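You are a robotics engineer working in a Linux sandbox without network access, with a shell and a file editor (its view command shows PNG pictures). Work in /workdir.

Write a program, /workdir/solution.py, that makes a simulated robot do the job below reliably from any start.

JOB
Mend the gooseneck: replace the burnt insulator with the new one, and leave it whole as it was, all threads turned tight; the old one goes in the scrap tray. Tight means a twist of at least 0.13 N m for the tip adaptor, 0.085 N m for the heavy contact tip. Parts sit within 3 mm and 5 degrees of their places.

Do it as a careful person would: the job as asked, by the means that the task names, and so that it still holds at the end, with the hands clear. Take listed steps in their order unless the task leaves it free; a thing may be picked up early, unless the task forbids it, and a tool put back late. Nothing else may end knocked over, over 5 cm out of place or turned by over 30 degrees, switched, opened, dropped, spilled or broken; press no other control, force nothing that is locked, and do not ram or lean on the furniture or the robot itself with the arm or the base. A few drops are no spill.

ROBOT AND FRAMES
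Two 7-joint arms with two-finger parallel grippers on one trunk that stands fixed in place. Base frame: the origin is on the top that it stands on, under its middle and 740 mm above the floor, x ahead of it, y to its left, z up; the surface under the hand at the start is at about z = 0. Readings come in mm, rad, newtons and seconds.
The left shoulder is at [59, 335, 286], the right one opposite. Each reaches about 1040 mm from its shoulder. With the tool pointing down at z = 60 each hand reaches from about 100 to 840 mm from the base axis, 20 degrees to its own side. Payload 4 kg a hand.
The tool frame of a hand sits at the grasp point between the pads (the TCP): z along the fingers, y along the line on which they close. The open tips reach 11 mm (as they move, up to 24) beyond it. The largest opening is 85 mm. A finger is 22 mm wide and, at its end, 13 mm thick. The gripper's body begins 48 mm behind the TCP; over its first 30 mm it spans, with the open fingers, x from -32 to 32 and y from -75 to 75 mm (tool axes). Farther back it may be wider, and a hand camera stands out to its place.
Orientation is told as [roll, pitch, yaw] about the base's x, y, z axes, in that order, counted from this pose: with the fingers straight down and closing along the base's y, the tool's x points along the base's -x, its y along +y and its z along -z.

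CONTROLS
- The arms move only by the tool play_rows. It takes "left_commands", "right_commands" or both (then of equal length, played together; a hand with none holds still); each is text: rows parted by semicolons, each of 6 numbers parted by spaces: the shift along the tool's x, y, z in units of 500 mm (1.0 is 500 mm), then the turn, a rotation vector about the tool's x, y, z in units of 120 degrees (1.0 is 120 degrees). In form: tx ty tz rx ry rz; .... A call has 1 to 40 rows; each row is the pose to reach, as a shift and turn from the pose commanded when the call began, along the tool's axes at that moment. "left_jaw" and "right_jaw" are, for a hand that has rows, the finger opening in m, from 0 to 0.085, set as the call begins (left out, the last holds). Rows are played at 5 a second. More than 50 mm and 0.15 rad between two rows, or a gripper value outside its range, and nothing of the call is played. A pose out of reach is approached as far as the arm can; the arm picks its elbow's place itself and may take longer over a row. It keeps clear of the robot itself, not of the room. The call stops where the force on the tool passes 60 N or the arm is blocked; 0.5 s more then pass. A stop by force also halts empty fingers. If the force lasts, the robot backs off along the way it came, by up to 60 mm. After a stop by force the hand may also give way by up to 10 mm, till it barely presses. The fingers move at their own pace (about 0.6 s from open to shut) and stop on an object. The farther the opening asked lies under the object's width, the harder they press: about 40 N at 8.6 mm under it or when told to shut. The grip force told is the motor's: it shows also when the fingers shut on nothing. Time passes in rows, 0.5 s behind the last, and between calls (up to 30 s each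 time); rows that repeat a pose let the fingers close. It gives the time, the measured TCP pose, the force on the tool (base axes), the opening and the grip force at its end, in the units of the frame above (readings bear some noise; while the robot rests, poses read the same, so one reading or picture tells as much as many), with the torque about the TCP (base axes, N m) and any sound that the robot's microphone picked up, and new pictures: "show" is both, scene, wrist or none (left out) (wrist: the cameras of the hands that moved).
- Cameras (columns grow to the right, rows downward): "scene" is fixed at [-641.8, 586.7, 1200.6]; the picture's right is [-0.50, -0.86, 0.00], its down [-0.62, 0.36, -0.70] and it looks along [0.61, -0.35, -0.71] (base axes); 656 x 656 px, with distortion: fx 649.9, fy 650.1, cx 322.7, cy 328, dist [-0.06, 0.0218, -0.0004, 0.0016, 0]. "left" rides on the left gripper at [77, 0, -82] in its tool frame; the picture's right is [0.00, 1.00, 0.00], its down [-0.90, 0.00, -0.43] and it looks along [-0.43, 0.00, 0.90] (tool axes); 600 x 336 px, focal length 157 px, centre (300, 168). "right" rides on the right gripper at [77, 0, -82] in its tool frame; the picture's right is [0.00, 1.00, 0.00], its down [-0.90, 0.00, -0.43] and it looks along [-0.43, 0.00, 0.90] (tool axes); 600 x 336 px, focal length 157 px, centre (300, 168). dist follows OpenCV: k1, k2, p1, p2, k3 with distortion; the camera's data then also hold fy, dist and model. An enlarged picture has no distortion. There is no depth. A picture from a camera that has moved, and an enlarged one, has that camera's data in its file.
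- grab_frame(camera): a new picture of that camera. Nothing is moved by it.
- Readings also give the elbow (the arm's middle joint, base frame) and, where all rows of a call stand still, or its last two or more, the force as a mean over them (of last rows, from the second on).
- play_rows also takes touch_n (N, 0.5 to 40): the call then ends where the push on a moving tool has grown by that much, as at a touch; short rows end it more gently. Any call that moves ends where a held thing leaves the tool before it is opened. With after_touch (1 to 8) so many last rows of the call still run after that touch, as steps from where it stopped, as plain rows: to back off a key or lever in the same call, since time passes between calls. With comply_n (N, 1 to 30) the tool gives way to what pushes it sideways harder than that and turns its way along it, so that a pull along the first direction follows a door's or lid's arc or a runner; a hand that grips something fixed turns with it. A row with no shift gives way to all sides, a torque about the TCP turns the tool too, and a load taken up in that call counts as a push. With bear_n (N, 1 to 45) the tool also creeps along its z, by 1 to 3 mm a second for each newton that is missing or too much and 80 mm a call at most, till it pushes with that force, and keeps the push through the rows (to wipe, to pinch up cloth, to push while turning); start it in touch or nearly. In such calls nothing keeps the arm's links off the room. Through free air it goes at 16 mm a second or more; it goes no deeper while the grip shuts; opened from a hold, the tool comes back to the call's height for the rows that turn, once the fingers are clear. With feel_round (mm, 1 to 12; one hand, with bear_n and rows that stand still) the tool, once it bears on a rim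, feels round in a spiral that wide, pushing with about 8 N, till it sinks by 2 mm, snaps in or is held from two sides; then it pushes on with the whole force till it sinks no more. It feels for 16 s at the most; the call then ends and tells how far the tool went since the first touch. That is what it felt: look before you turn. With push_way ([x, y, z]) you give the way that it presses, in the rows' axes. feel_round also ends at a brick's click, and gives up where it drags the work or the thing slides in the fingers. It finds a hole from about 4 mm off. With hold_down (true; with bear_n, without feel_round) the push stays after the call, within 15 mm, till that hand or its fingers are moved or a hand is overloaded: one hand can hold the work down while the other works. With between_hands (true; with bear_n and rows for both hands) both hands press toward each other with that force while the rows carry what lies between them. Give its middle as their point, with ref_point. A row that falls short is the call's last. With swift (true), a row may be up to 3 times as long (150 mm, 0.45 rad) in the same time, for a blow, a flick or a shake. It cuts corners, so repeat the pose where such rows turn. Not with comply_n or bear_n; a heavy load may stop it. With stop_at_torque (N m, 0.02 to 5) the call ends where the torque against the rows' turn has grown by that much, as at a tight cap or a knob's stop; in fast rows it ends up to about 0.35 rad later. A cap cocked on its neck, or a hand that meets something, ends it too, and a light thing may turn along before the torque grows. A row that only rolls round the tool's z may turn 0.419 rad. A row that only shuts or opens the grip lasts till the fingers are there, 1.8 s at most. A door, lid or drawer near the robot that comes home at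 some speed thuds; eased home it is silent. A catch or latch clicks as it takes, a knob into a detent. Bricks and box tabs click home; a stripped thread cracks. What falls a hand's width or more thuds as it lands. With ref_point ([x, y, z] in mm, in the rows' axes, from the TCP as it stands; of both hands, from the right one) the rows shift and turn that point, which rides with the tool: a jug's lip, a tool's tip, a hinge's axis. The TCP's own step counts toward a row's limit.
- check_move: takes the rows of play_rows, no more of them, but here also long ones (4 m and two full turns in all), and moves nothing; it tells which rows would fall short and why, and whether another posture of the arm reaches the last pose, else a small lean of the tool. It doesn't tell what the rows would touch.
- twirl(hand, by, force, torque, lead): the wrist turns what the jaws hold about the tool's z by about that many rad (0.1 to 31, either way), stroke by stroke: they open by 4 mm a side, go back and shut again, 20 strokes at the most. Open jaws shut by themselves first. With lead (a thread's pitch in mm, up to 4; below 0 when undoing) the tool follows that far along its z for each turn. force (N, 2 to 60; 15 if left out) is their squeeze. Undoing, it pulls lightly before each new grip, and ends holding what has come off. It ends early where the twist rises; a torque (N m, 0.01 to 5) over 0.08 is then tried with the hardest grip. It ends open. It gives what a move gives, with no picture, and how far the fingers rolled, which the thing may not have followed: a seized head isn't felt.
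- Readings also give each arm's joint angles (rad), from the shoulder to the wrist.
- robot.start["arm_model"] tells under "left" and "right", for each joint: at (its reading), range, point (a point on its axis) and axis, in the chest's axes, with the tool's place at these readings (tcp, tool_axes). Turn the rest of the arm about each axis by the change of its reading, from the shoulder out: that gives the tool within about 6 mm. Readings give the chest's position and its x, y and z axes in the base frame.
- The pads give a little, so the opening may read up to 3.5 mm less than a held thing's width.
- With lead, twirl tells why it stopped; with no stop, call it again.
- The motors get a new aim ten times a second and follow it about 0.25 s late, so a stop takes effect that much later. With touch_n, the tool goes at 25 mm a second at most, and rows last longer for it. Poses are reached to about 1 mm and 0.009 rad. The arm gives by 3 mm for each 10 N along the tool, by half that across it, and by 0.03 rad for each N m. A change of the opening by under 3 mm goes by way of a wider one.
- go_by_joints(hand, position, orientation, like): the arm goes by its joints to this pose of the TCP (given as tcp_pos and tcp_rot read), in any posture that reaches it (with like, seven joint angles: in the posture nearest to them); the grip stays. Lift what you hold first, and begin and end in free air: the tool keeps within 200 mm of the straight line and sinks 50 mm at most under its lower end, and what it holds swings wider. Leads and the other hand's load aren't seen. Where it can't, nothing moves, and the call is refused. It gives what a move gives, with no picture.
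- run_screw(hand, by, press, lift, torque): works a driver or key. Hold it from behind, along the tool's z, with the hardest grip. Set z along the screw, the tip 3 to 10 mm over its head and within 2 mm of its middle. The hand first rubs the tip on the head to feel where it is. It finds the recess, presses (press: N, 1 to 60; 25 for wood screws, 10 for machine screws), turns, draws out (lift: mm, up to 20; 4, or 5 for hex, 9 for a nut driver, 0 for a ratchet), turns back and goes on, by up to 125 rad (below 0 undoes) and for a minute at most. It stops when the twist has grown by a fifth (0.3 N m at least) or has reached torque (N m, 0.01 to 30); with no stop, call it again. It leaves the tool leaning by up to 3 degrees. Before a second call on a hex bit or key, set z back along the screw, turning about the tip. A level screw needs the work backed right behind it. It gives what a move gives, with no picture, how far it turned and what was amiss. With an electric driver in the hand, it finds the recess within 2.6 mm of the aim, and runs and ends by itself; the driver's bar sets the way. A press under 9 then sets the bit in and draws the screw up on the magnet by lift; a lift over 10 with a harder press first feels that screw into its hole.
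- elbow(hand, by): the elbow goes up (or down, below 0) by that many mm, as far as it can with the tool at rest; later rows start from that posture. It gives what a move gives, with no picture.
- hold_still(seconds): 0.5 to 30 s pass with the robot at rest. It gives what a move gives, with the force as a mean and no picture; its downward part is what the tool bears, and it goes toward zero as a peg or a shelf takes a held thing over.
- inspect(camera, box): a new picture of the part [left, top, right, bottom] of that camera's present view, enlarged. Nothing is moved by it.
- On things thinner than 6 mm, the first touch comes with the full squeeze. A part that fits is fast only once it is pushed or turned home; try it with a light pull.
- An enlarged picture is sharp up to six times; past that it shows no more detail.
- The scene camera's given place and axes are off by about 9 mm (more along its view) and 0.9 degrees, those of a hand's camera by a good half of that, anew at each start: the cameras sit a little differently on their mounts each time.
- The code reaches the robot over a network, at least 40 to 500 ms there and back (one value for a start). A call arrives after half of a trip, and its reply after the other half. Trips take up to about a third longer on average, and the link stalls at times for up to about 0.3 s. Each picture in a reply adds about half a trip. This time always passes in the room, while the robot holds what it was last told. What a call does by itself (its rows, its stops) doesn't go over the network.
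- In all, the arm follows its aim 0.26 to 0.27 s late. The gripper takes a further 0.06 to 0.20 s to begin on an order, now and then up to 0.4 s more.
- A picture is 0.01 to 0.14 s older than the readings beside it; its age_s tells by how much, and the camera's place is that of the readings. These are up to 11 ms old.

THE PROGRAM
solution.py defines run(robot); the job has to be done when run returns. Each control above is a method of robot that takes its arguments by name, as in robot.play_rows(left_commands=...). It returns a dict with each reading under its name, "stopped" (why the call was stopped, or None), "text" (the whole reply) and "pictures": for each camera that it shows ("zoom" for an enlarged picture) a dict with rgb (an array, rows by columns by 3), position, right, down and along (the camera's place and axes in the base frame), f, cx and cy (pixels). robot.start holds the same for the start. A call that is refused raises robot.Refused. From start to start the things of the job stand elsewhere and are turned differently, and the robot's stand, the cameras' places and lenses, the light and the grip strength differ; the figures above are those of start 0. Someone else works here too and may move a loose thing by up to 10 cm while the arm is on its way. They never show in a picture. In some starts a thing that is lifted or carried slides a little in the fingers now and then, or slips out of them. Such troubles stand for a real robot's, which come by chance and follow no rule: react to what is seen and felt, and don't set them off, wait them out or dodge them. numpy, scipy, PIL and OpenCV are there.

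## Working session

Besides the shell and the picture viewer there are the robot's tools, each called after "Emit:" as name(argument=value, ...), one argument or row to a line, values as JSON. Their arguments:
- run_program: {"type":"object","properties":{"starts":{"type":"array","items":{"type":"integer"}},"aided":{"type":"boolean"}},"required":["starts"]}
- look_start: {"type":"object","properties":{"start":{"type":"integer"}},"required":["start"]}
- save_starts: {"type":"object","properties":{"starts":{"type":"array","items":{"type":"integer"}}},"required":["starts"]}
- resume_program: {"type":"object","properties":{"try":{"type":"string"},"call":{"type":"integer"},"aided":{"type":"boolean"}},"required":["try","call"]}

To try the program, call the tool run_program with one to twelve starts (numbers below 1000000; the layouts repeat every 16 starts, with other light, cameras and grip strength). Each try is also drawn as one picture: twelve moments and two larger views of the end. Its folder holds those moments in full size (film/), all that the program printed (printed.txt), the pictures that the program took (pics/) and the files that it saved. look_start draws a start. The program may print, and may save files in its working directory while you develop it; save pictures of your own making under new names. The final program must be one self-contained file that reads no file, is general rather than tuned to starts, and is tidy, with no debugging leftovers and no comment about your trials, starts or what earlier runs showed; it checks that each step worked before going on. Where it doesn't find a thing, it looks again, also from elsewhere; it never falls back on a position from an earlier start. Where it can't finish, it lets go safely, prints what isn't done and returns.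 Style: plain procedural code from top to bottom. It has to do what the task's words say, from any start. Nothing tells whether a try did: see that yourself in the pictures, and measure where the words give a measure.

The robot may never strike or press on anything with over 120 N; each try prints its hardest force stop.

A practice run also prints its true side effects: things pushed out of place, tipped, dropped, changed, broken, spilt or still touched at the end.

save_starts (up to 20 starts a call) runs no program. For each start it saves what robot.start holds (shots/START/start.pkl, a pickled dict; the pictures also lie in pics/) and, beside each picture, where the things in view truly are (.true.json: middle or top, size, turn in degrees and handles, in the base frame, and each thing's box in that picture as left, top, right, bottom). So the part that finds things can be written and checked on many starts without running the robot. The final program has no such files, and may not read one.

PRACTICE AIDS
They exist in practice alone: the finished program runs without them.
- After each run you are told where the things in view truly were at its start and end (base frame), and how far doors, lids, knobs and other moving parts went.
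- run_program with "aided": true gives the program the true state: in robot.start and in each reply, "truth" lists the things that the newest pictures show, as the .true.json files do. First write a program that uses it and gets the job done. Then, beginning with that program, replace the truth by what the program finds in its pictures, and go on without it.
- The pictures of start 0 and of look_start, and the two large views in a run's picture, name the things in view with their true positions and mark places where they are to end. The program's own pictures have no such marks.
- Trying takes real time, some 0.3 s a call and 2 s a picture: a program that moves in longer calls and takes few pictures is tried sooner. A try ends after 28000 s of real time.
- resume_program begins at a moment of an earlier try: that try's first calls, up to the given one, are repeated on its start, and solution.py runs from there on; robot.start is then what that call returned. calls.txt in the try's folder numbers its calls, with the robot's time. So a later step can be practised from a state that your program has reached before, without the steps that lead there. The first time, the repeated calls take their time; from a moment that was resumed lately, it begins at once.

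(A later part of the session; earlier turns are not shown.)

```bash
cd /workdir && cat src/4_job.py
```

```text
# ---------------------------------------------------------------- finding the parts

def home_of(name):
    return np.array([S.neck[0], S.neck[1], PARTS[name].home, 0, 0])


def note_place(name, place):
    S.place[name] = S.last_seen[name] = place
    if not on_neck(place):  # the bench under a known part counts as free
        S.bare |= apart(GRID, point_on(place, length_of(name) / 2)) < 30


def lose(hand):
    """Notes that the hand's part is gone and where to look for it. Gives its name."""
    S.fallen, S.load[hand] = S.load[hand].name, None
    S.last_seen[S.fallen] = np.r_[tool(hand)[0][:2], 0, 0, 0]
    return S.fallen


def close_view(hand, name, place):
    if stands(place):
        return zoom(hand, point_on(place, 0.85 * length_of(name)), 70)
    return zoom(hand, point_on(place, 0.5 * length_of(name)), 60 + length_of(name))


def postures(name, centre, reach, step):
    """Places at which the part could stand round a point, and those at which it could lie."""
    centre = np.r_[centre[:2], 0, 0, 0]
    headings = np.arange(0, np.pi if is_ring(name) else TURN, 0.2)
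    standing = around(centre, reach, step)
    lying = around(centre + np.pi / 2 * PITCH, reach, 2 * step, headings)
    standing[:, 2], lying[:, 2] = floor_at(standing), floor_at(lying) + radius_of(name)
    return [standing, moved_along(lying, -length_of(name) / 2)]


def spot_part(view, name, kinds, span):
    """The best place of these kinds for the part in the view, and by how much it is like enough."""
    fits = [fit(view, name, places, span) for places in kinds if len(places)]
    found, score = max(fits, key=lambda pair: pair[1])
    if on_neck(found):
        return np.maximum(found, home_of(name)), score - SURE
    return found, score - PARTS[name].sure


def confirm(hand, name, leeway=0.1):
    """Looks closely where the part is taken to be, and notes its place, or that it isn't there.
    Where the part is expected, a poorer likeness by that leeway will do."""
    place = S.place.pop(name)
    if on_neck(place):
        kinds = [home_of(name) + np.arange(-2, 22)[:, None] * Z]
    elif is_ring(name):
        kinds = postures(name, point_on(place, length_of(name) / 2), 12, 1.5)
    else:
        kinds = [around(place, 12, 1.5, [0] if stands(place) else [-0.2, -0.1, 0, 0.1, 0.2])]
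    found, margin = spot_part(close_view(hand, name, place), name, kinds, 1.0)
    if margin > -leeway:
        note_place(name, found if axis_of(found) @ axis_of(place) > -0.7 else end_for_end(name, found))
    return name in S.place


def with_neighbours(point):
    """The point, and those of six round it that are near the bare bench."""
    points = [point[:3] + 200 * toward(angle) for angle in HEX * np.arange(6)]
    return [point[:3]] + [point for point in points if S.bare[apart(GRID, point) < 110].any()]


def open_bench(hand, name, eye):
    """The cells at which a lost part may be found: on the bench, plate or tray, not behind one of
    the known things as seen from the eye, and not where a search was misled before."""
    cells = cv2.dilate(S.bare.astype(np.uint8), np.ones((7, 7) if is_ring(name) else (1, 1)))
    cells |= floor_at(GRID) > 0
    things = obstacles(hand)
    for ball in things[(things[:, 3] >= 9) & (things[:, 2] < eye[2] - 60)]:
        scale = (eye[2] - 10) / (eye[2] - ball[2])
        cells &= apart(GRID, eye + scale * (ball[:3] - eye)) > scale * (ball[3] + 3)
    for point in S.followed:
        cells &= apart(GRID, point) > 25
    return cells > 0


def scan(hand, name, station):
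    """Looks for the part on the gooseneck and on the bench round a point."""
    view = look(hand)
    mark_bare([view])
    cells, finds = open_bench(hand, name, view.position), []
    for centre in with_neighbours(station):
        kinds = [places[cells[cell_of(point_on(places, length_of(name) / 2))]]
                 for places in postures(name, centre, 126, 2)]
        kinds.append(home_of(name) + np.arange(0, 22)[:, None] * Z)
        finds.append(spot_part(zoom(hand, np.r_[centre[:2], 20], 330), name, kinds, 2.5))
    found, margin = max(finds, key=lambda pair: pair[1])
    if margin <= 0:
        return False
    if name == 'nozzle' and not stands(found):
        view = close_view(hand, name, found)
        found = right_way_round(view, fit(view, name, around(found, 6, 1.5))[0])
    S.place[name] = found
    return confirm(hand, name, 0)


def search(name):
    """Looks for the part round where it was last seen, from several sides, and then from farther off."""
    last = S.last_seen[name]
    stations = [(last, roll) for roll in (np.pi, 1.6, 4.7)]
    stations += [(point, np.pi) for point in with_neighbours(last)[1:]]
    for station, roll in stations:
        hands = sorted((S.worker, other(S.worker)), key=lambda hand: apart(station, SHOULDER[hand]) > 800)
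        for hand in hands:
            if go(hand, overhead(hand, station, 290, roll), jaw=85) is not None:
                if scan(hand, name, station):
                    S.followed.append(point_on(S.place[name], length_of(name) / 2))
                    return
                break
    S.followed = []
    raise Setback('the %s is not to be seen' % name)


def align_camera(hand, name):
    """Finds the error of the camera's mount by looking at one part from several sides.
    Tells whether there was room for that."""
    start, views, places, stations = S.aim[hand], [], [], 0
    for rise, turn in ((45, 0), (45, 1), (20, -1), (0, 1), (0, 0)):
        goals = [np.r_[S.place[name][:2], start[2:]] + rise * Z + share * turn * YAW for share in (1, 0.6)]
        if go(hand, goals) is None:
            continue
        stations += 1
        view = close_view(hand, name, S.place[name])
        found, score = locate(view, name, S.place[name], 24)
        if score > SURE:
            views, places, S.place[name] = views + [view], places + [found], found
        if rise:
            look(hand)
    if stations < 4:
        return False
    if len(views) < 4:
        raise Setback('the %s is not clearly seen' % name)
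    place = calibrate(views, name, places)[0]
    place, misfit = calibrate(views, name, [locate(view, name, place, 2)[0] for view in views])
    if misfit > 1.5:
        raise Setback('the views of the %s disagree' % name)
    note_place(name, place)
    S.aligned.add(hand)
    return True


def look_round(hand):
    rolls = (1.05, np.pi, 5.24)
    angle = bearing(hand, S.aim[hand])
    for roll in rolls[::1 if S.aim[hand][3] - angle < np.pi else -1]:
        pose = np.r_[S.aim[hand][:3], angle + roll, 0]
        if first_short_row(hand, rows_along(S.aim[hand], [pose], 40, 1.0)) is None:
            play(hand, [pose, pose])
        look(hand)
    S.wood[hand] = wood_colour([view for view in S.views if view.hand == hand])


def find_the_gooseneck():
    for hand in HANDS:
        again = hand in S.wood  # then it looks from somewhere else than before
        angle = bearing(hand, S.aim[hand]) - OUTWARD[hand] * 0.3 * again
        radius = min(apart(S.aim[hand], SHOULDER[hand]), 450)  # so that the camera clears the wall
        pose = np.r_[SHOULDER[hand][:2] + radius * toward(angle)[:2], S.aim[hand][2:]]
        if apart(pose, S.aim[hand]) > 10 and first_short_row(hand, [pose]) is None:
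            play(hand, [pose])
        look_round(hand)
    S.neck = find_gooseneck(S.views)
    if S.neck is None:
        raise Setback('the gooseneck is not in sight')
    mark_bare(S.views)
    find_bench_ends()
    S.worker = min(HANDS, key=lambda hand: abs(apart(S.neck, SHOULDER[hand]) - 520))
    S.carriers = S.worker, other(S.worker)


def measure_the_gooseneck():
    hand = S.worker
    note_place('nozzle', home_of('nozzle'))
    goal = go(hand, overhead(hand, S.neck, 245, np.pi + OUTWARD[hand] * 1.6), jaw=50)
    if goal is None or not align_camera(hand, 'nozzle'):
        raise Setback('the gooseneck is out of reach')
    site = find_gooseneck(S.views, S.neck)
    S.neck = np.r_[S.place['nozzle'][:2], S.neck[2] if site is None else site[2]]
    S.hex = S.neck[2]
    for name in ('guard', 'head', 'burnt insulator'):
        note_place(name, home_of(name))
    S.window = [wrist_limit(hand, -1), wrist_limit(hand, 1)]
    S.tray, S.leaflet = find_tray(S.views), find_leaflet(S.views)
    mark_bare(S.views)
    find_bench_ends()
    red = match(S.views, [('red', 1.0, border(-5, 5, 5, 10, 3))], [0], 0.15, S.neck, 450)
    S.last_seen['new insulator'] = np.r_[S.neck[:2], 0, 0, 0]
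    if red is not None:
        note_place('new insulator', np.r_[red[:2], 0, 0, 0])


def wrist_limit(hand, sense):
    """The farthest yaw to which the hand can turn over the gooseneck in that sense, with a little
    room to spare toward the other arm."""
    end = bearing(hand, S.neck) + ROLLS[-(sense > 0)]
    spot = S.neck[:2] + 5 * unit(SHOULDER[other(hand)][:2] - S.neck[:2])
    for height in (165, 205, 290):
        start = np.r_[spot, height, S.aim[hand][3], 0]
        rows = [start] + rows_along(start, [start + (end - start[3]) * YAW], 40, 0.15)
        short = first_short_row(hand, rows)
        end = rows[-1 if short is None else max(short - 2, 0)][3]
    return end


# ---------------------------------------------------------------- picking up and setting down

def opening(name):
    return 2 * radius_of(name) + 15


def hover_height(name):
    return max(55, length_of(name) + 40 - PARTS[name].grip)


def overlap(name):
    """How far the fingers reach down the standing part, and so how far it can slide in them."""
    return length_of(name) + 24 - PARTS[name].grip


def pads_at(hand, point, yaw, pitch):
    """The pose that has the pads' ends at the point, raised by as much as their corners dip."""
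    dip = 8 * (np.cos(pitch) - 1) + 11 * abs(np.sin(pitch))
    return pose_at(hand, point + dip * UP - 16 * fingers(yaw, pitch), yaw, pitch)


def standing_grasps(hand, name, place, style):
    """Poses for gripping a standing part: plain ones from straight above, or also those for
    tight places, which lean or take the part near the pads' edge."""
    yaws = S.hex + HEX * np.arange(6) if name == 'head' else bearing(hand, place) + style.rolls
    pads = point_on(place, PARTS[name].grip - 16)
    return [pads_at(hand, pads + offset * toward(yaw), yaw, pitch)
            for yaw, pitch, offset in lattice(yaws, style.pitches, style.offsets)]


def lying_grasps(hand, name, place, style):
    """Poses for gripping a lying part. In the plain ones the hand leans over its top end, so that
    it leans back once the part stands; the others mostly serve to carry it elsewhere."""
    tilts = lattice([0, np.pi], style.pitches)
    if style is PLAIN:
        tilts = [(0, 0.9), (0, 1.05), (np.pi, -0.55), (np.pi, -0.67), (np.pi, -0.8)]
    rises = [0, 9] if name == 'nozzle' and style is not PLAIN else [0]  # 9 is enough to clear the plate
    poses = []
    for side, pitch in tilts:
        lean = pitch * np.cos(side)
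        height = place[2] - radius_of(name) + 2 + 24 * np.cos(lean) + 11 * abs(np.sin(lean))
        along = PARTS[name].waist - 8.5 + 24 * np.sin(lean) + 11 * np.cos(lean)
        for offset, rise in lattice([0] if is_ring(name) else style.offsets, rises):
            point = point_on(place, along + 2 * offset)
            poses.append(pose_at(hand, np.r_[point[:2], height + rise], place[3] + side, pitch))
    if is_ring(name) and style is not PLAIN:  # by its end faces, for where it has rolled against something
        middle, yaws = point_on(place, PARTS[name].waist), place[3] + np.array([-0.5, 0.5]) * np.pi
        poses += [pads_at(hand, middle + offset * toward(yaw), yaw, pitch)
                  for yaw, pitch, offset in lattice(yaws, style.pitches, style.offsets)]
    return poses


def grasps(hand, name, place, style):
    """The poses to which the hand comes down for gripping the part in that style."""
    poses = (standing_grasps if stands(place) else lying_grasps)(hand, name, place, style)
    if is_ring(name) and not stands(place):  # either end may become its top
        poses += lying_grasps(hand, name, end_for_end(name, place), style)
    return [pose - onward(pose, style.depth) for pose in poses]


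def easy_to_grip(hand, name, place):
    return bool(ranked(hand, grasps(hand, name, place, PLAIN), opening(name)))


def in_the_way(name):
    """The parts on the bench that stand close by this one and higher than it."""
    place = S.place[name]
    return [neighbour for neighbour, spot in S.place.items()
            if stands(spot) and (length_of(neighbour) > length_of(name) or not stands(place))
            and not (on_neck(spot) or on_neck(place) or in_tray(neighbour)) and apart(spot, place) < SPACING]


def approach(name, user):
    """Brings a hand over the part, by preference its user. Gives the hand, the style of its grasp
    and which of that style it is."""
    place, neighbours, hands = S.place[name], in_the_way(name), (user, other(user))
    styles = [PLAIN] if on_neck(place) else [PLAIN, CRAMPED]
    tries = [(hand, style, 2) for hand in hands for style in styles]
    if not on_neck(place) and not neighbours:  # room is reckoned amply, and the hand feels its way
        for style, least in ((SLANTING, 2), (CRAMPED, -3), (SLANTING, -3)):
            tries += [(hand, style, least) for hand in hands]
    for hand, style, least in tries:
        poses = grasps(hand, name, place, style)
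        goals = ranked(hand, poses, opening(name), place, least, style.depth)
        goal = go(hand, goals, hover_height(name), opening(name))
        if goal is not None:
            return hand, style, [pose is goal for pose in poses].index(True)
    if neighbours:
        set_down(grab(neighbours[0], S.worker), S.worker)
        raise Setback('the %s stood in the way of the %s' % (neighbours[0], name))
    del S.place[name]
    raise Setback('no hand can get at the %s' % name)


def hover(name, user):
    """Ends with a hand over the part, which it has just seen. Gives the hand, the pose to come
    down to and the shift from there to the grasp."""
    to_align = set(HANDS) - S.aligned
    for _ in range(6):
        if name not in S.place:
            search(name)
        expected = S.place[name]
        hand, style, index = approach(name, user)
        if hand in to_align:
            to_align.remove(hand)
            try:
                align_camera(hand, name)
            except Setback:
                del S.place[name]
                raise
        elif confirm(hand, name):
            place = S.place[name]
            if apart(place, expected) < 4 and axis_of(place) @ axis_of(expected) > 0.9:
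                goal = grasps(hand, name, place, style)[index]
                inward = onward(goal, style.depth)
                if first_short_row(hand, [goal + hover_height(name) * Z, goal, goal + inward]) is None:
                    return hand, goal, inward
    raise Setback('the %s is not where it seems to be' % name)


def close_on(hand, name, goal, inward, width):
    """Goes down and in to the part and shuts the fingers, which should come to that width."""
< truncated lines 332-389 >
...ease the hand's lean."""
    tilt = np.clip(upright_pitch(hand), -tilt, tilt)
    foot = place[:3] + radius_of(S.load[hand].name) * abs(np.sin(tilt)) * UP
    pitch = upright_pitch(hand) - tilt
    return [holding_pose(hand, foot, 0, bearing(hand, place) + roll, pitch) for roll in ROLLS]


def held_place(hand, pose):
    load, axes = S.load[hand], frame(pose)
    x, y, z = axes @ load.axis
    return np.r_[pose[:3] + axes @ load.foot, np.arctan2(y, x), np.arccos(np.clip(z, -1, 1))]


def release(hand, place):
    """Lets the part go at that place and rises. Tells whether it is then seen there."""
    name, S.load[hand] = S.load[hand].name, None
    if name == 'head':
        S.hex = S.aim[hand][3]
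    set_jaw(hand, opening(name))
    note_place(name, place)
    play(hand, [S.aim[hand] + hover_height(name) * Z] * 2, 15)
    return confirm(hand, name)


def free_spots(hands, old_place):
    """Points on the bare bench that these hands can get at, the handiest first."""
    clear = cv2.distanceTransform(S.bare.astype(np.uint8), cv2.DIST_L2, 5) * CELL
    free = (clear > 28) & (apart(GRID, S.neck) > 110) & (apart(GRID, old_place) > 50)
    cost = apart(GRID, S.neck) - 2 * np.minimum(clear, 60)
    for hand in hands:
        free &= np.abs(apart(GRID, SHOULDER[hand]) - 475) < 190
    for name, place in S.place.items():
        distance = apart(GRID, point_on(place, length_of(name) / 2))
        free &= distance > 95
        cost += 3 * np.maximum(SPACING - distance, 0) * (not on_neck(place))
    if S.tray is not None:
        free &= ~within(GRID, S.tray, -100, 100, 85)
    for column, distance in ((SHOULDER['left'], 220), (SHOULDER['right'], 220), (0 * UP, 170)):
        cost += 4 * np.maximum(distance - apart(GRID, column), 0)
    if len(hands) == 1 and S.tray is not None and apart(S.tray, SHOULDER[S.worker]) > 650:
        cost += 100 * (apart(GRID, S.tray) < 300)  # the way to the tray is kept for handing over
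    spots = []
    while free.any() and len(spots) < 25:
        spots.append(np.r_[GRID[free][np.argmin(cost[free])], 0, 0, 0])
        free &= apart(GRID, spots[-1]) > 35
    return spots


def set_down(hand, user):
    """Puts the held part on a free spot for its user: upright if the grip allows, else lying
    so that it can be righted there."""
    name = S.load[hand].name
    upright = abs(upright_pitch(hand)) < 1.1
    tilts = (0, 0.45) if upright and is_ring(name) else (0,)  # a tilted ring settles on its foot
    for tilt, spot in product(tilts, free_spots({hand, user}, S.last_seen[name])):
        if upright:
            poses = upright_poses(hand, spot, tilt) if easy_to_grip(user, name, spot) else []
        else:
            pitch = upright_pitch(hand) - np.copysign(np.pi / 2, upright_pitch(hand))
            poses = [holding_pose(hand, spot[:3] + radius_of(name) * UP, PARTS[name].waist,
                                  bearing(hand, spot) + roll, pitch) for roll in ROLLS]
            poses = [pose for pose in poses if easy_to_grip(user, name, held_place(hand, pose))]
        goal = go(hand, ranked(hand, poses, opening(name))[:6], 25 + SLIDE)
        if goal is not None:
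            check_load(hand)
            if lower(hand, goal, 16, 2.5) < overlap(name):
                return release(hand, held_place(hand, goal))
            shift(hand, 40 * Z, 15)
            S.bare &= apart(GRID, spot) > 15
    raise Setback('there is no free spot for the %s' % name)


def take(name, user, righting=True):
    """Ends with the part in its user's fingers, if need be by way of a spot on the bench."""
    for _ in range(4):
        hand = grab(name, user)
        if hand == user and (not righting or abs(upright_pitch(hand)) < 0.05):
            return
        set_down(hand, user)
    raise Setback('the %s could not be gripped upright' % name)


# ---------------------------------------------------------------- the threads

def flats_yaw(sense, offset=0.0):
    """The first yaw, going through the wrist's range in that sense, at which the pads meet the
    head's flats, or lie by that offset to them."""
    start = S.window[sense < 0]
    return start + sense * ((sense * (S.hex + offset - start)) % HEX)


def check_turn(hand, sense):
    """Where the last turn in that sense fell short, cuts the wrist's range and keeps its larger part."""
    if 'out of reach' in S.read['text']:
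        low, high = S.aim[hand][3] + np.sort(sense * np.array([-0.15, 0.5]))
        S.window = max([S.window[0], low], [high, S.window[1]], key=lambda ends: ends[1] - ends[0])
        raise Setback('the wrist does not turn that far')


def stroke(hand, sense, **options):
    """Grips the tip anew and turns it by up to half a turn; sense 1 undoes.
    Tells whether the twist stopped it."""
    start = flats_yaw(sense)
    play(hand, [S.aim[hand], np.r_[S.aim[hand][:3], start, 0]], jaw=26)
    check_turn(hand, -sense)
    if abs(set_jaw(hand, 0) - PARTS['head'].width) > 2:
        raise Setback('the contact tip is not between the fingers')
    turn = np.clip(S.window[sense > 0] - start, -np.pi, np.pi)
    lowest = PARTS['head'].home + PARTS['head'].grip
    rise = np.clip(S.aim[hand][2] + LEAD * turn / TURN, lowest, lowest + THREAD) - S.aim[hand][2]
    stopped = shift(hand, turn * YAW + rise * Z, **options)
    S.hex = S.aim[hand][3]
    check_turn(hand, sense)
    return stopped


def unscrew(hand):
    """Turns the gripped head till a light pull lifts it."""
    for _ in range(24):
        before = S.aim[hand]
        if not shift(hand, 5 * Z, 1.5, touch_n=4) and abs(S.read[hand + '_force'][2]) < 4:
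            return
        play(hand, [before])
        stroke(hand, 1)
    raise Setback('the head does not come out')


def loosen_adaptor():
    """Breaks the adaptor loose, so that the tip stays tight in it as the head is unscrewed.
    The pads reach only its corners, as the diffuser above it is wider than its flats."""
    hand, goal, _ = hover('head', S.worker)
    for offset in (0, 0.3, -0.3):
        start = flats_yaw(1, HEX / 2 - 0.15 + offset)
        play(hand, [np.r_[S.aim[hand][:3], start, 0]])
        if lower(hand, np.r_[goal[:2], PARTS['head'].home + 36], 0, 4) > 3:
            raise Setback('the fingers met something beside the head')
        gripped = set_jaw(hand, 0) > 18.75
        if gripped:
            shift(hand, 0.26 * YAW)
            shift(hand, 0.26 * YAW)
            gripped = S.read[hand + '_grip_width'] > 18.75
        set_jaw(hand, opening('head'))
        if gripped:
            S.hex = S.aim[hand][3] - HEX / 2 + 0.15
            shift(hand, 70 * Z, 15)
            return
    raise Setback('the pads slip on the adaptor')


def screw_in_head():
    hand, goal, _ = hover('head', S.worker)
    if lower(hand, goal, 0, 4) > 3:
        raise Setback('the fingers met something beside the head')
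    for _ in range(24):
        if stroke(hand, -1, stop_at_torque=0.1) and tighten(hand):
            break
    else:
        raise Setback('the head does not get tight')
    set_jaw(hand, opening('head'))
    play(hand, [S.aim[hand] + 55 * Z] * 2, 15)
    if not confirm(hand, 'head') or abs(S.place['head'][2] - PARTS['head'].home) > 2.5:
        raise Setback('the head is not home')


def tighten(hand):
    """Turns on in small steps. Tells whether the twist got high enough. It is read right after
    each step, as the pads creep, and as a mean over three steps, as it is noisy."""
    twists = []
    while len(twists) < 24 and S.aim[hand][3] - 0.07 > S.window[0]:
        shift(hand, -0.07 * YAW)
        twists.append(S.read[hand + '_moment'][2])
        if S.read[hand + '_grip_width'] < 13:  # the pads still lie on the flats
            S.hex = S.aim[hand][3]
        check_turn(hand, -1)
        if sum(twists[-3:]) > 3 * TIGHT:
            return True
    return False


# ---------------------------------------------------------------- the steps of the job

def take_off(name):
    if name in S.place and not on_neck(S.place[name]) and stands(S.place[name]):
        return
    take(name, S.worker)
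    if not set_down(S.worker, S.worker):
        raise Setback('the %s is not where it was put' % name)


def in_tray(name):
    known = name in S.place and S.tray is not None
    return known and not on_neck(S.place[name]) and within(S.place[name], S.tray, -65, 65, 50)


def tray_poses(hand, height):
    """Poses that bring what is that far beyond the TCP to the middle of the tray."""
    return [pose_at(hand, np.r_[S.tray[:2], 14] - height * fingers(yaw, pitch), yaw, pitch)
            for yaw, pitch in lattice(bearing(hand, S.tray) + ROLLS, PITCHES)]


def look_for_tray(hand):
    """Notes the tray's site as seen from over it, or else from the bench around."""
    for station in with_neighbours(S.neck if S.tray is None else S.tray):
        for roll in (np.pi, 1.3, 5.0):
            if go(hand, overhead(hand, station, 290, roll)) is None:
                break
            site = find_tray([look(hand)])
            if site is not None:
                S.tray = site
                return
    raise Setback('the scrap tray is not in sight')


def scrap_burnt_insulator():
    name = 'burnt insulator'
    if S.tray is None:
        look_for_tray(S.worker)
    if name not in S.place:
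        search(name)
    fell, S.fallen = S.fallen == name, None  # after a fall it is taken up once more, to be set down
    if in_tray(name) and not fell:
        return
    target = S.place[name] if in_tray(name) else None
    hands = [hand for hand in S.carriers if ranked(hand, tray_poses(hand, 18), opening(name), target)]
    if not hands:
        S.tray = None
        raise Setback('the scrap tray is out of reach')
    hand = hands[0]
    take(name, hand, righting=False)
    for _ in range(3):
        goal = go(hand, ranked(hand, tray_poses(hand, 18), opening(name)), 90)
        if goal is None:
            S.carriers = other(hand), hand
            set_down(hand, other(hand))
            raise Setback('the %s hand does not get to the tray' % hand)
        if tray_is_there(look(hand)):
            break
        look_for_tray(hand)
    else:
        raise Setback('the scrap tray is not where it seems to be')
    check_load(hand)
    if lower(hand, goal, 8, 3) > 10:
        S.tray = None
        raise Setback('the hand met something over the tray')
    if not release(hand, np.r_[held_place(hand, S.aim[hand])[:2], 4, 0, 0]):
        search(name)
    elif not tray_is_there(look(hand)):
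        look_for_tray(hand)
    if not in_tray(name):
        raise Setback('the burnt insulator is not in the tray')


def push_home(hand, name, goal):
    """Lowers the held part onto its seat, feeling round where it catches. Tells whether it went on."""
    down = (-UP @ S.axes[hand]).tolist()
    if lower(hand, goal, 3, 2.5) > (3 if name == 'nozzle' else 1.5):
        play(hand, [S.aim[hand]] * 3, feel_round=4, bear_n=10, push_way=down)
    if name == 'nozzle':
        play(hand, [S.aim[hand]] * 14, bear_n=15, push_way=down)
        if S.read[hand + '_force'][2] < 10:
            return False
    return tool(hand)[0][2] - goal[2] < (2.5 if name == 'head' else overlap(name) - 2)


def put_on(name):
    """Sets the part on the gooseneck; the head as far as the start of its thread."""
    hand = S.worker
    seat = home_of(name) + (THREAD * Z if name == 'head' else 0)
    take(name, hand)
    goal = go(hand, ranked(hand, upright_poses(hand, seat), opening(name), seat), PARTS[name].draw)
    if goal is None:
        raise Setback('the hand does not get over the gooseneck')
    check_load(hand)
    if not push_home(hand, name, goal):
        play(hand, [np.r_[goal[:2], S.aim[hand][2] + 12, goal[3:]]] * 2, 4)
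        check_load(hand)
        if not push_home(hand, name, goal):
            raise Setback('the %s does not go on' % name)
    if not release(hand, seat) or S.place[name][2] - seat[2] > 2.5:
        raise Setback('the %s does not sit in its place' % name)


def back_off():
    """After a setback: sets down what is held and lifts the hand clear."""
    for hand in HANDS:
        if S.neck is None or S.resting[hand]:
            continue
        if S.load[hand]:
            check_load(hand)
            shift(hand, np.clip(290 - S.aim[hand][2], 0, PARTS[S.load[hand].name].draw) * Z, 12)
            set_down(hand, hand)
        else:
            set_jaw(hand, np.clip(S.read[hand + '_grip_width'], 46, 85))
            shift(hand, np.clip(260 - S.aim[hand][2], 0, 70) * Z, 15)


def persist(step, *arguments):
    """Tries a step several times. Tells whether it got done."""
    S.barred = []
    for attempt in range(7):
        try:
            if attempt:
                back_off()
            step(*arguments)
            return True
        except (Setback, S.robot.Refused) as setback:
            print('Setback:', setback)
    return False


def clear_hands():
    """Lets go of what is still held, low over the bare bench, and draws the arms back."""
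    for hand in HANDS:
        if S.load[hand]:
            go(hand, [pose for spot in free_spots({hand}, S.neck)[:5] for pose in overhead(hand, spot)[:6]])
            lower(hand, np.r_[S.aim[hand][:2], 25], 0, 2.5)
            release(hand, held_place(hand, S.aim[hand]))
        if S.neck is not None and not S.resting[hand]:
            rest(hand)


def begin(robot):
    S.robot, S.read = robot, dict(robot.start)
    S.aim, S.axes, S.wood, S.place, S.last_seen = {}, {}, {}, {}, {}
    S.neck = S.tray = S.leaflet = S.fallen = None
    S.views, S.followed, S.aligned = [], [], set()
    S.bare = np.zeros(GRID.shape[:2], bool)
    S.mount = {hand: np.zeros(6) for hand in HANDS}
    S.load = dict.fromkeys(HANDS)
    S.resting = dict.fromkeys(HANDS, False)
    S.first_view = {hand: (make_view(hand, robot.start['pictures'][hand]), tool(hand)) for hand in HANDS}
    for hand in HANDS:
        take_measured_aim(hand)
    S.goal = dict(S.aim)


def run(robot):
    begin(robot)
    steps = [('find the gooseneck', find_the_gooseneck),
             ('measure the gooseneck', measure_the_gooseneck),
             ('take off the nozzle', take_off, 'nozzle'),
             ('take off the spatter guard', take_off, 'guard'),
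             ('loosen the tip adaptor', loosen_adaptor),
             ('unscrew the adaptor with diffuser and tip', take_off, 'head'),
             ('put the burnt insulator in the scrap tray', scrap_burnt_insulator),
             ('put on the new insulator', put_on, 'new insulator'),
             ('set in the adaptor with diffuser and tip', put_on, 'head'),
             ('turn the threads tight', screw_in_head),
             ('put on the spatter guard', put_on, 'guard'),
             ('push on the nozzle', put_on, 'nozzle')]
    while steps and persist(*steps[0][1:]):
        steps.pop(0)
    if steps:
        persist(back_off)
    persist(clear_hands)
    print('Not done: %s.' % '; '.join(step[0] for step in steps) if steps else 'The gooseneck is mended.')
```

```bash
cd /workdir && cat src/3_move.py
```

```text
# ---------------------------------------------------------------- moving an arm

def frame(pose):
    return Rotation.from_euler('ZY', pose[3:5]).as_matrix() @ DOWN


def fingers(yaw, pitch):
    """The way in which the fingers point."""
    return frame([0, 0, 0, yaw, pitch])[:, 2]


def tool(hand):
    """Measured place and axes of the TCP."""
    axes = Rotation.from_euler('xyz', S.read[hand + '_tcp_rot']).as_matrix() @ DOWN
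    return np.array(S.read[hand + '_tcp_pos'], float), axes


def bearing(hand, point):
    return np.arctan2(point[1] - SHOULDER[hand][1], point[0] - SHOULDER[hand][0])


def pose_at(hand, point, yaw, pitch=0.0):
    """A pose whose yaw is wound as the wrist has to take it."""
    return np.r_[point[:3], bearing(hand, point) + (yaw - bearing(hand, point)) % TURN, pitch]


def take_measured_aim(hand):
    """Sets the aim to the measured pose. Near the ends of its range, the wrist tells how the yaw is wound."""
    position, axes = tool(hand)
    yaw = np.arctan2(-axes[0, 1], axes[1, 1])
    pitch = np.arctan2(-axes[:, 2] @ toward(yaw), -axes[2, 2])
    least = bearing(hand, position) - 0.3 * OUTWARD[hand] * S.read[hand + '_joint angles'][6]
    S.aim[hand] = np.r_[position, least + (yaw - least) % TURN, pitch]
    S.axes[hand] = axes


def rows_along(start, way, step, turn=0.14):
    rows = []
    for end in way:
        change = end - start
        count = int(np.ceil(max(np.linalg.norm(change[:3]) / step, np.linalg.norm(change[3:]) / turn, 1e-9)))
        rows += [start + change * (index + 1) / count for index in range(count)]
        start = end
    return rows


def commands(hand, rows):
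    lines, last = [], np.zeros(3)
    for row in rows:
        turn = Rotation.from_matrix(S.axes[hand].T @ frame(row)).as_rotvec()
        if np.linalg.norm(turn - last) > np.pi:
            turn -= TURN * unit(turn)
        last = turn
        shift = (row[:3] - S.aim[hand][:3]) @ S.axes[hand]
        lines.append(' '.join('%.6f' % value for value in np.r_[shift / 500, turn / (TURN / 3)]))
    return {hand + '_commands': '; '.join(lines)}


def barred(hand, goal):
    """Whether the arm was held up, in this step of the job, at or on its way to such a goal."""
    return any(arm == hand and np.linalg.norm((goal - pose) * [1, 1, 1, 100, 100]) < 40
               for arm, pose in S.barred)


def play(hand, way, step=40, jaw=None, **options):
    """Moves through these poses. Tells whether the move ended early."""
    if jaw is not None:
        options[hand + '_jaw'] = jaw / 1000
    rows = rows_along(S.aim[hand], way, step)
    for first in range(0, len(rows), 40):
        batch, start = rows[first:first + 40], S.aim[hand]
        reply = call('play_rows', **commands(hand, batch), **options)
        stopped, short = reply['stopped'] or '', 'out of reach' in reply['text']
        if "row's line" in reply['text']:
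            line = batch[-1] - start
            share = (tool(hand)[0] - start[:3]) @ line[:3] / (line[:3] @ line[:3] + 1e-9)
            S.aim[hand] = start + share * line
            S.axes[hand] = frame(S.aim[hand])
        elif stopped or short or 'bear_n' in options:
            take_measured_aim(hand)
        else:
            S.aim[hand], S.axes[hand] = batch[-1], frame(batch[-1])
            sag = tool(hand)[0][2] - batch[-1][2]
            settled = len(batch) > 1 and np.allclose(*batch[-2:]) and abs(reply[hand + '_force'][2]) < 3
            if settled and abs(sag) > 2.5:  # a push leaves the commanded pose deeper than it reads
                S.aim[hand] = batch[-1] + sag * Z
        if 'left the tool' in stopped and S.load[hand]:
            raise Setback('the %s slipped out of the fingers' % lose(hand))
        leant = 'leant on' in reply['text'] and not barred(hand, S.goal[hand])
        if leant or 'limit' in stopped or 'blocked' in stopped:
            S.barred.append((hand, S.goal[hand]))
            raise Setback('the %s arm was held up' % hand)
        if stopped or short:
            return True
    return False


def shift(hand, change, step=40, **options):
    return play(hand, [S.aim[hand] + change], step, **options)


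def set_jaw(hand, width):
    """Gives the opening that the fingers come to."""
    play(hand, [S.aim[hand]], jaw=width)
    return S.read[hand + '_grip_width']


def first_short_row(hand, rows):
    """Index of the first of these poses that the arm would not get to, or None."""
    text = call('check_move', **commands(hand, rows))['text']
    if 'every row is in reach' in text:
        return None
    row = re.search(r'row (\d+)', text)
    return int(row.group(1)) - 1 if row else 0


def lower(hand, goal, beyond, step):
    """Goes over the goal and straight down. Gives the height left if something is touched, else 0."""
    play(hand, [S.aim[hand] + (goal[:2] - tool(hand)[0][:2]) @ np.array([X, Y])] * 2)
    stopped = shift(hand, (goal[2] - beyond - S.aim[hand][2]) * Z, step, touch_n=3)
    return tool(hand)[0][2] - goal[2] if stopped else 0


# ---------------------------------------------------------------- keeping clear

def balls(points, radius):
    return np.column_stack([points, np.full(len(points), radius)])


def clutter():
    """Points on the rims of all that hides the bench and is none of the known things."""
    rim = GRID[(cv2.dilate(S.bare.astype(np.uint8), np.ones((3, 3))) > 0) & ~S.bare]
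    unknown = ~within(rim, S.neck, -63, 137, 60) & (apart(rim, S.neck) < 700)
    unknown &= rim @ S.forward[:2] < S.front - 10
    if S.tray is not None:
        unknown &= ~within(rim, S.tray, -85, 85, 70)
    return np.vstack([np.insert(rim[unknown], 2, z, axis=1) for z in (12, 38)])


def leaflet_points():
    sheet = on_sheet(np.linspace(-215, 215, 19), np.linspace(5, 255, 12))
    return sheet[:0] if S.leaflet is None else placed(sheet, S.leaflet)


def obstacles(hand, target=None):
    """What is in a hand's way, as balls (x, y, z, radius), without what is right at the target."""
    plate = lattice(np.linspace(-42, 116, 14), np.linspace(-39, 39, 7), [4])
    block = lattice(np.linspace(36, 79, 5), np.linspace(-18, 18, 4), [34])
    neck = np.vstack([np.linspace([45, 0, 45], [0, 0, 95], 7), [[0, 0, 108]]])
    mast = lattice([0], [0], np.arange(20, 400, 20))
    column = np.linspace([1, 1, 0], [1, 1, 1], 13) * SHOULDER[other(hand)]
    things = [balls(placed(plate, S.neck), 7), balls(placed(block, S.neck), 9),
              balls(placed(neck, S.neck), 17), balls(mast, 27), balls(column[:3], 46),
              balls(column[3:], 36), balls(clutter(), 3), balls(leaflet_points(), 18)]
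    if S.tray is not None:
        things.append(balls(placed(border(-63, 63, 48, 21, 16), S.tray), 5))
    for name, place in S.place.items():
        if target is None or apart(place, target) > 5:
            heights = np.linspace(radius_of(name) / 2, length_of(name) - radius_of(name) / 2, 6)
            things.append(balls(point_on(place, heights[:, None]), radius_of(name)))
    things = np.vstack(things)
    return things if target is None or not on_neck(target) else things[apart(things, target) > 20]


def room(hand, poses, jaw, things, slack=0):
    """The least distance from the hand, at any of these poses, to the things, the bench and
    the wall, which counts as that much farther off."""
    half = jaw / 2
    boxes = [((-20, -half - 35, -48), (20, half + 35, -14)), ((-34, -70, -85), (34, 70, -48)),
             ((-62, -46, -370), (45, 46, -70)), ((40, -22, -120), (108, 22, -72)),
             ((40, -50, -180), (103, 50, -140)), ((-11, -half - 14, -14), (11, half + 14, 24))]
    load = S.load[hand]
    if load:
        ends = np.array([load.foot, load.foot + length_of(load.name) * load.axis])
        girth = radius_of(load.name) * np.sqrt(np.maximum(1 - load.axis ** 2, 0))
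        boxes.append((ends.min(0) - girth, ends.max(0) + girth + SLIDE * UP))
    middle, size = np.mean(boxes, 1), np.ptp(boxes, axis=1) / 2
    least = np.inf
    for pose in poses:
        axes = frame(pose)
        near = things[np.linalg.norm(things[:, :3] - pose[:3] + 140 * axes[:, 2], axis=1) < 300]
        outside = np.abs(((near[:, :3] - pose[:3]) @ axes)[:, None] - middle) - size
        gaps = np.linalg.norm(np.maximum(outside, 0), axis=-1) - near[:, 3:]
        least = min(least, gaps.min(initial=np.inf))
        for normal, offset in ((UP, 0), (S.forward, S.wall - slack)):
            gaps = pose[:3] @ normal - offset + middle @ (normal @ axes) - size @ np.abs(normal @ axes)
            least = min(least, gaps[:5].min())  # the fingertips may come down to the bench
        if least < 0:
            break
    return least


def wrist_of(pose):
    return pose[:3] - HAND * fingers(*pose[3:])


def high_elbow(hand, pose):
    """Where the elbow is at that pose if it stays on top."""
    line = wrist_of(pose) - SHOULDER[hand]
    span, line = np.linalg.norm(line), unit(line)
    along = np.clip((span ** 2 + UPPER_ARM ** 2 - FOREARM ** 2) / (2 * span), 0, UPPER_ARM)
    return SHOULDER[hand] + along * line + np.sqrt(UPPER_ARM ** 2 - along ** 2) * unit(UP - line[2] * line)


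def arm_room(hand, pose, sheet):
    """The least distance from the arm's links to the leaflet, over which a stretched arm passes low."""
    links = np.linspace([SHOULDER[hand], wrist_of(pose)], high_elbow(hand, pose), 12).reshape(-1, 3)
    return cdist(links, sheet).min(initial=np.inf) - 68


def in_reach(hand, pose):
    roll = pose[3] - bearing(hand, wrist_of(pose))
    return (250 < np.linalg.norm(wrist_of(pose) - SHOULDER[hand]) < 728
            and apart(pose, SHOULDER[hand]) > 120 and 0.3 < roll < TURN - 0.3)


def onward(pose, distance):
    """The shift by that distance along the fingers."""
    return np.r_[distance * fingers(*pose[3:]), 0, 0]


def ranked(hand, poses, jaw, target=None, least=2, depth=0):
    """Those of the poses that are in reach and have at least that room, also above them and that
    deep onward: the handiest first, and of those turned alike only the one with most room."""
    things, sheet, best = obstacles(hand, target), leaflet_points(), {}
    low, high = S.window if target is not None and on_neck(target) else (-np.inf, np.inf)
    for pose in poses:
        if in_reach(hand, pose) and low + 0.35 < pose[3] < high - 0.35:
            way = [pose + onward(pose, step) for step in range(depth, 0, -25)]
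            way += [pose + rise * Z for rise in (0, 20, 45)]
            gap = min(room(hand, way, jaw, things), arm_room(hand, way[0], sheet), 15)
            cost = 0.4 * abs(pose[3] - S.aim[hand][3]) + 6 * abs(pose[4]) - 0.2 * gap - 2 * min(gap, 2)
            turn = tuple(pose[3:].round(2))
            if gap > least and (turn not in best or cost < best[turn][0] - 0.3):
                best[turn] = cost, pose
    return [pose for _, pose in sorted(best.values(), key=lambda pair: pair[0])]


def swing(hand, start, end, bulge):
    """Poses from start to end on an arc round the arm's base, bulging sideways by that angle."""
    ends = np.array([[apart(pose, SHOULDER[hand]), bearing(hand, pose), *pose[2:]] for pose in (start, end)])
    arc = np.linspace(*ends, len(rows_along(start, [end], 33)) + 1 + round(20 * abs(bulge)))
    arc += bulge * np.sin(np.linspace(0, np.pi, len(arc)))[:, None] * [0, 1, 0, 1, 0]
    return [np.r_[SHOULDER[hand][:2] + radius * toward(angle)[:2], rest] for radius, angle, *rest in arc]


def route(hand, goal, end, jaw, things):
    """A clear way to the end pose, from which the hand can go on to the goal, or None."""
    start, checks = S.aim[hand], 0
    slack = max(13, 16 - room(hand, [start + 300 * Z], jaw, things[:0]))  # no height gets it off the wall
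    for bulge in (0, 0.3, -0.3):
        for height in (0, 110, 160, 210, 260, 295, 330, 370):
            arc = swing(hand, *(pose + max(height - pose[2], 0) * Z for pose in (start, end)), bulge)
            if height and height <= min(start[2], end[2]) or room(hand, arc, jaw, things, slack) < 15:
                continue
            rows = rows_along(start, arc + [end], 40)
            rows = rows[:-1:len(rows) // 38 + 1] + [end, goal]
            short, checks = first_short_row(hand, rows), checks + 1
            if short is None:
                return arc + [end, end]
            if short >= len(rows) - 2 or checks == 4:
                return None
            if checks % 2 == 0:
                break
    return None


def elbow_swing(hand):
    """How far the elbow has swung out sideways, or will have once a stretched arm bends."""
    line = unit(wrist_of(S.aim[hand]) - SHOULDER[hand])
    across = np.cross(line, S.read[hand + '_elbow'] - SHOULDER[hand])
    return abs(across @ unit(UP - line[2] * line)) * max(1, 150 / np.linalg.norm(across))


def raise_elbow(hand, limit):
    """Brings the elbow back on top if it has swung out that far, as it may meet the wall."""
    if elbow_swing(hand) > limit:
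        missing = high_elbow(hand, S.aim[hand])[2] - S.read[hand + '_elbow'][2]
        call('elbow', hand=hand, by=float(max(missing, 5)))


def follow(hand, way, jaw):
    """Plays a way through the air; in pieces if the hand leans, as the elbow then tends to swing out,
    or if that is out already near the wall. Turns back if it stays out. Tells whether it got to the end."""
    near_wall = elbow_swing(hand) > 70 and S.read[hand + '_elbow'] @ S.forward < S.wall + 300
    if max(abs(S.aim[hand][4]), abs(way[-1][4])) < 0.2 and not near_wall:
        return not play(hand, way, jaw=jaw)
    rows = [S.aim[hand]] + rows_along(S.aim[hand], way[:-1], 40)
    limit = max(elbow_swing(hand) + 20, 120)
    for first in range(1, len(rows), 3):
        if play(hand, rows[first:first + 3], jaw=jaw):
            return False
        raise_elbow(hand, 45)
        if elbow_swing(hand) > limit:
            play(hand, rows[first + 1::-1])
            return False
    return not play(hand, way[-2:])


def travel(hand, goals, above=0, jaw=None):
    raise_elbow(hand, 70)
    things, width = obstacles(hand), max(jaw or 0, S.read[hand + '_grip_width'])
    for goal in [goal for goal in goals if not barred(hand, goal)][:30]:
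        way = abs(goal[3] - S.aim[hand][3]) < 4.7 and route(hand, goal, goal + above * Z, width, things)
        if way:
            S.resting[hand], S.goal[hand] = False, goal
            if follow(hand, way, jaw):
                return goal
    return None


def retreat(hand):
    """Brings a low hand high up and to half its reach, from where it gets on most easily. It starts
    on the very line by which it came down, as that may be the only one clear of the robot itself."""
    if S.aim[hand][2] > 340:
        return False
    if apart(S.goal[hand], S.aim[hand]) < 10:
        play(hand, [np.r_[S.goal[hand][:2], S.aim[hand][2:]]])
    angle = bearing(hand, S.aim[hand])
    poses = [np.r_[SHOULDER[hand][:2] + 420 * toward(angle + turn)[:2], 360, yaw + turn, 0]
             for turn in (0.3 * OUTWARD[hand], 0) for yaw in (angle + np.pi, S.aim[hand][3])]
    return travel(hand, poses) is not None


def go(hand, goals, above=0, jaw=None):
    """Brings the hand, clear of all things, that far above the first of the goals that it can get
    to. Gives that goal, or None."""
    if not goals:
        return None
    if not S.resting[other(hand)]:
        rest(other(hand))
    joints = S.read[hand + '_joint angles']
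    if not S.load[hand] and (abs(joints[2]) > 1.7 or joints[5] < 0):  # this narrows the wrist's range
        rest(hand)
    goal = travel(hand, goals, above, jaw)
    return travel(hand, goals, above, jaw) if goal is None and retreat(hand) else goal


def overhead(hand, point, height=290, roll=np.pi):
    """Poses high over the point, or as near to it as the arm gets, by preference at that roll."""
    point = point[:2] + max(S.wall + 110 - point[:2] @ S.forward[:2], 0) * S.forward[:2]
    angle = bearing(hand, point)
    farthest = np.sqrt(700 ** 2 - (height + HAND - SHOULDER[hand][2]) ** 2)  # with the elbow still bent
    radius = np.clip(apart(point, SHOULDER[hand]), 260, farthest)
    spot = SHOULDER[hand][:2] + radius * toward(angle)[:2]
    return [np.r_[spot, height, angle + turn, 0] for turn in sorted(ROLLS, key=lambda turn: abs(turn - roll))]


def parking_pose(hand, turn, radius):
    angle = bearing(hand, S.neck) + OUTWARD[hand] * turn
    return np.r_[SHOULDER[hand][:2] + radius * toward(angle)[:2], 440, angle + np.pi, 0]


def go_by_joints(hand, pose, like):
    """Goes to a high pose in a posture like these angles of the joints after the first one.
    Where that is refused, the hand stays as it is."""
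    try:
        call('go_by_joints', hand=hand, position=pose[:3].tolist(),
             orientation=[0, pose[4], (pose[3] + np.pi) % TURN - np.pi],
             like=[OUTWARD[hand] * (np.pi - pose[3]), *like])
    except S.robot.Refused as refusal:
        print('The %s arm stays where it is: %s' % (hand, refusal))
    take_measured_aim(hand)


def unflip_wrist(hand):
    """Rolls the wrist back if it has turned over, which only a straight one can do on the spot."""
    roll, bend = S.read[hand + '_joint angles'][4:6]
    angle = bearing(hand, S.aim[hand])
    straight = np.r_[SHOULDER[hand][:2] + 411 * toward(angle)[:2], 386, angle + np.pi, 1.07]
    if bend < 0 and S.aim[hand][2] > 340:
        go_by_joints(hand, straight, [-0.33, 0, 2.4, roll, 0, -roll])
        go_by_joints(hand, straight - 0.2 * PITCH, [-0.33, 0, 2.4, 0, 0.3, 0])


def rest(hand):
    """Draws the arm back out of the other one's way. The helper, whose base may be close to the
    gooseneck, goes on to lean away from it."""
    retreat(hand)
    unflip_wrist(hand)
    poses = [parking_pose(hand, 1.5, 230), parking_pose(hand, 2.7, 420)]
    if hand == S.worker or room(hand, poses, 85, obstacles(hand)) < 30:
        poses = [parking_pose(hand, 0, 230)]
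    for pose in poses:
        go_by_joints(hand, pose, [0, 0, 1.4, 0, 1.76, 0])
    S.resting[hand] = True
```

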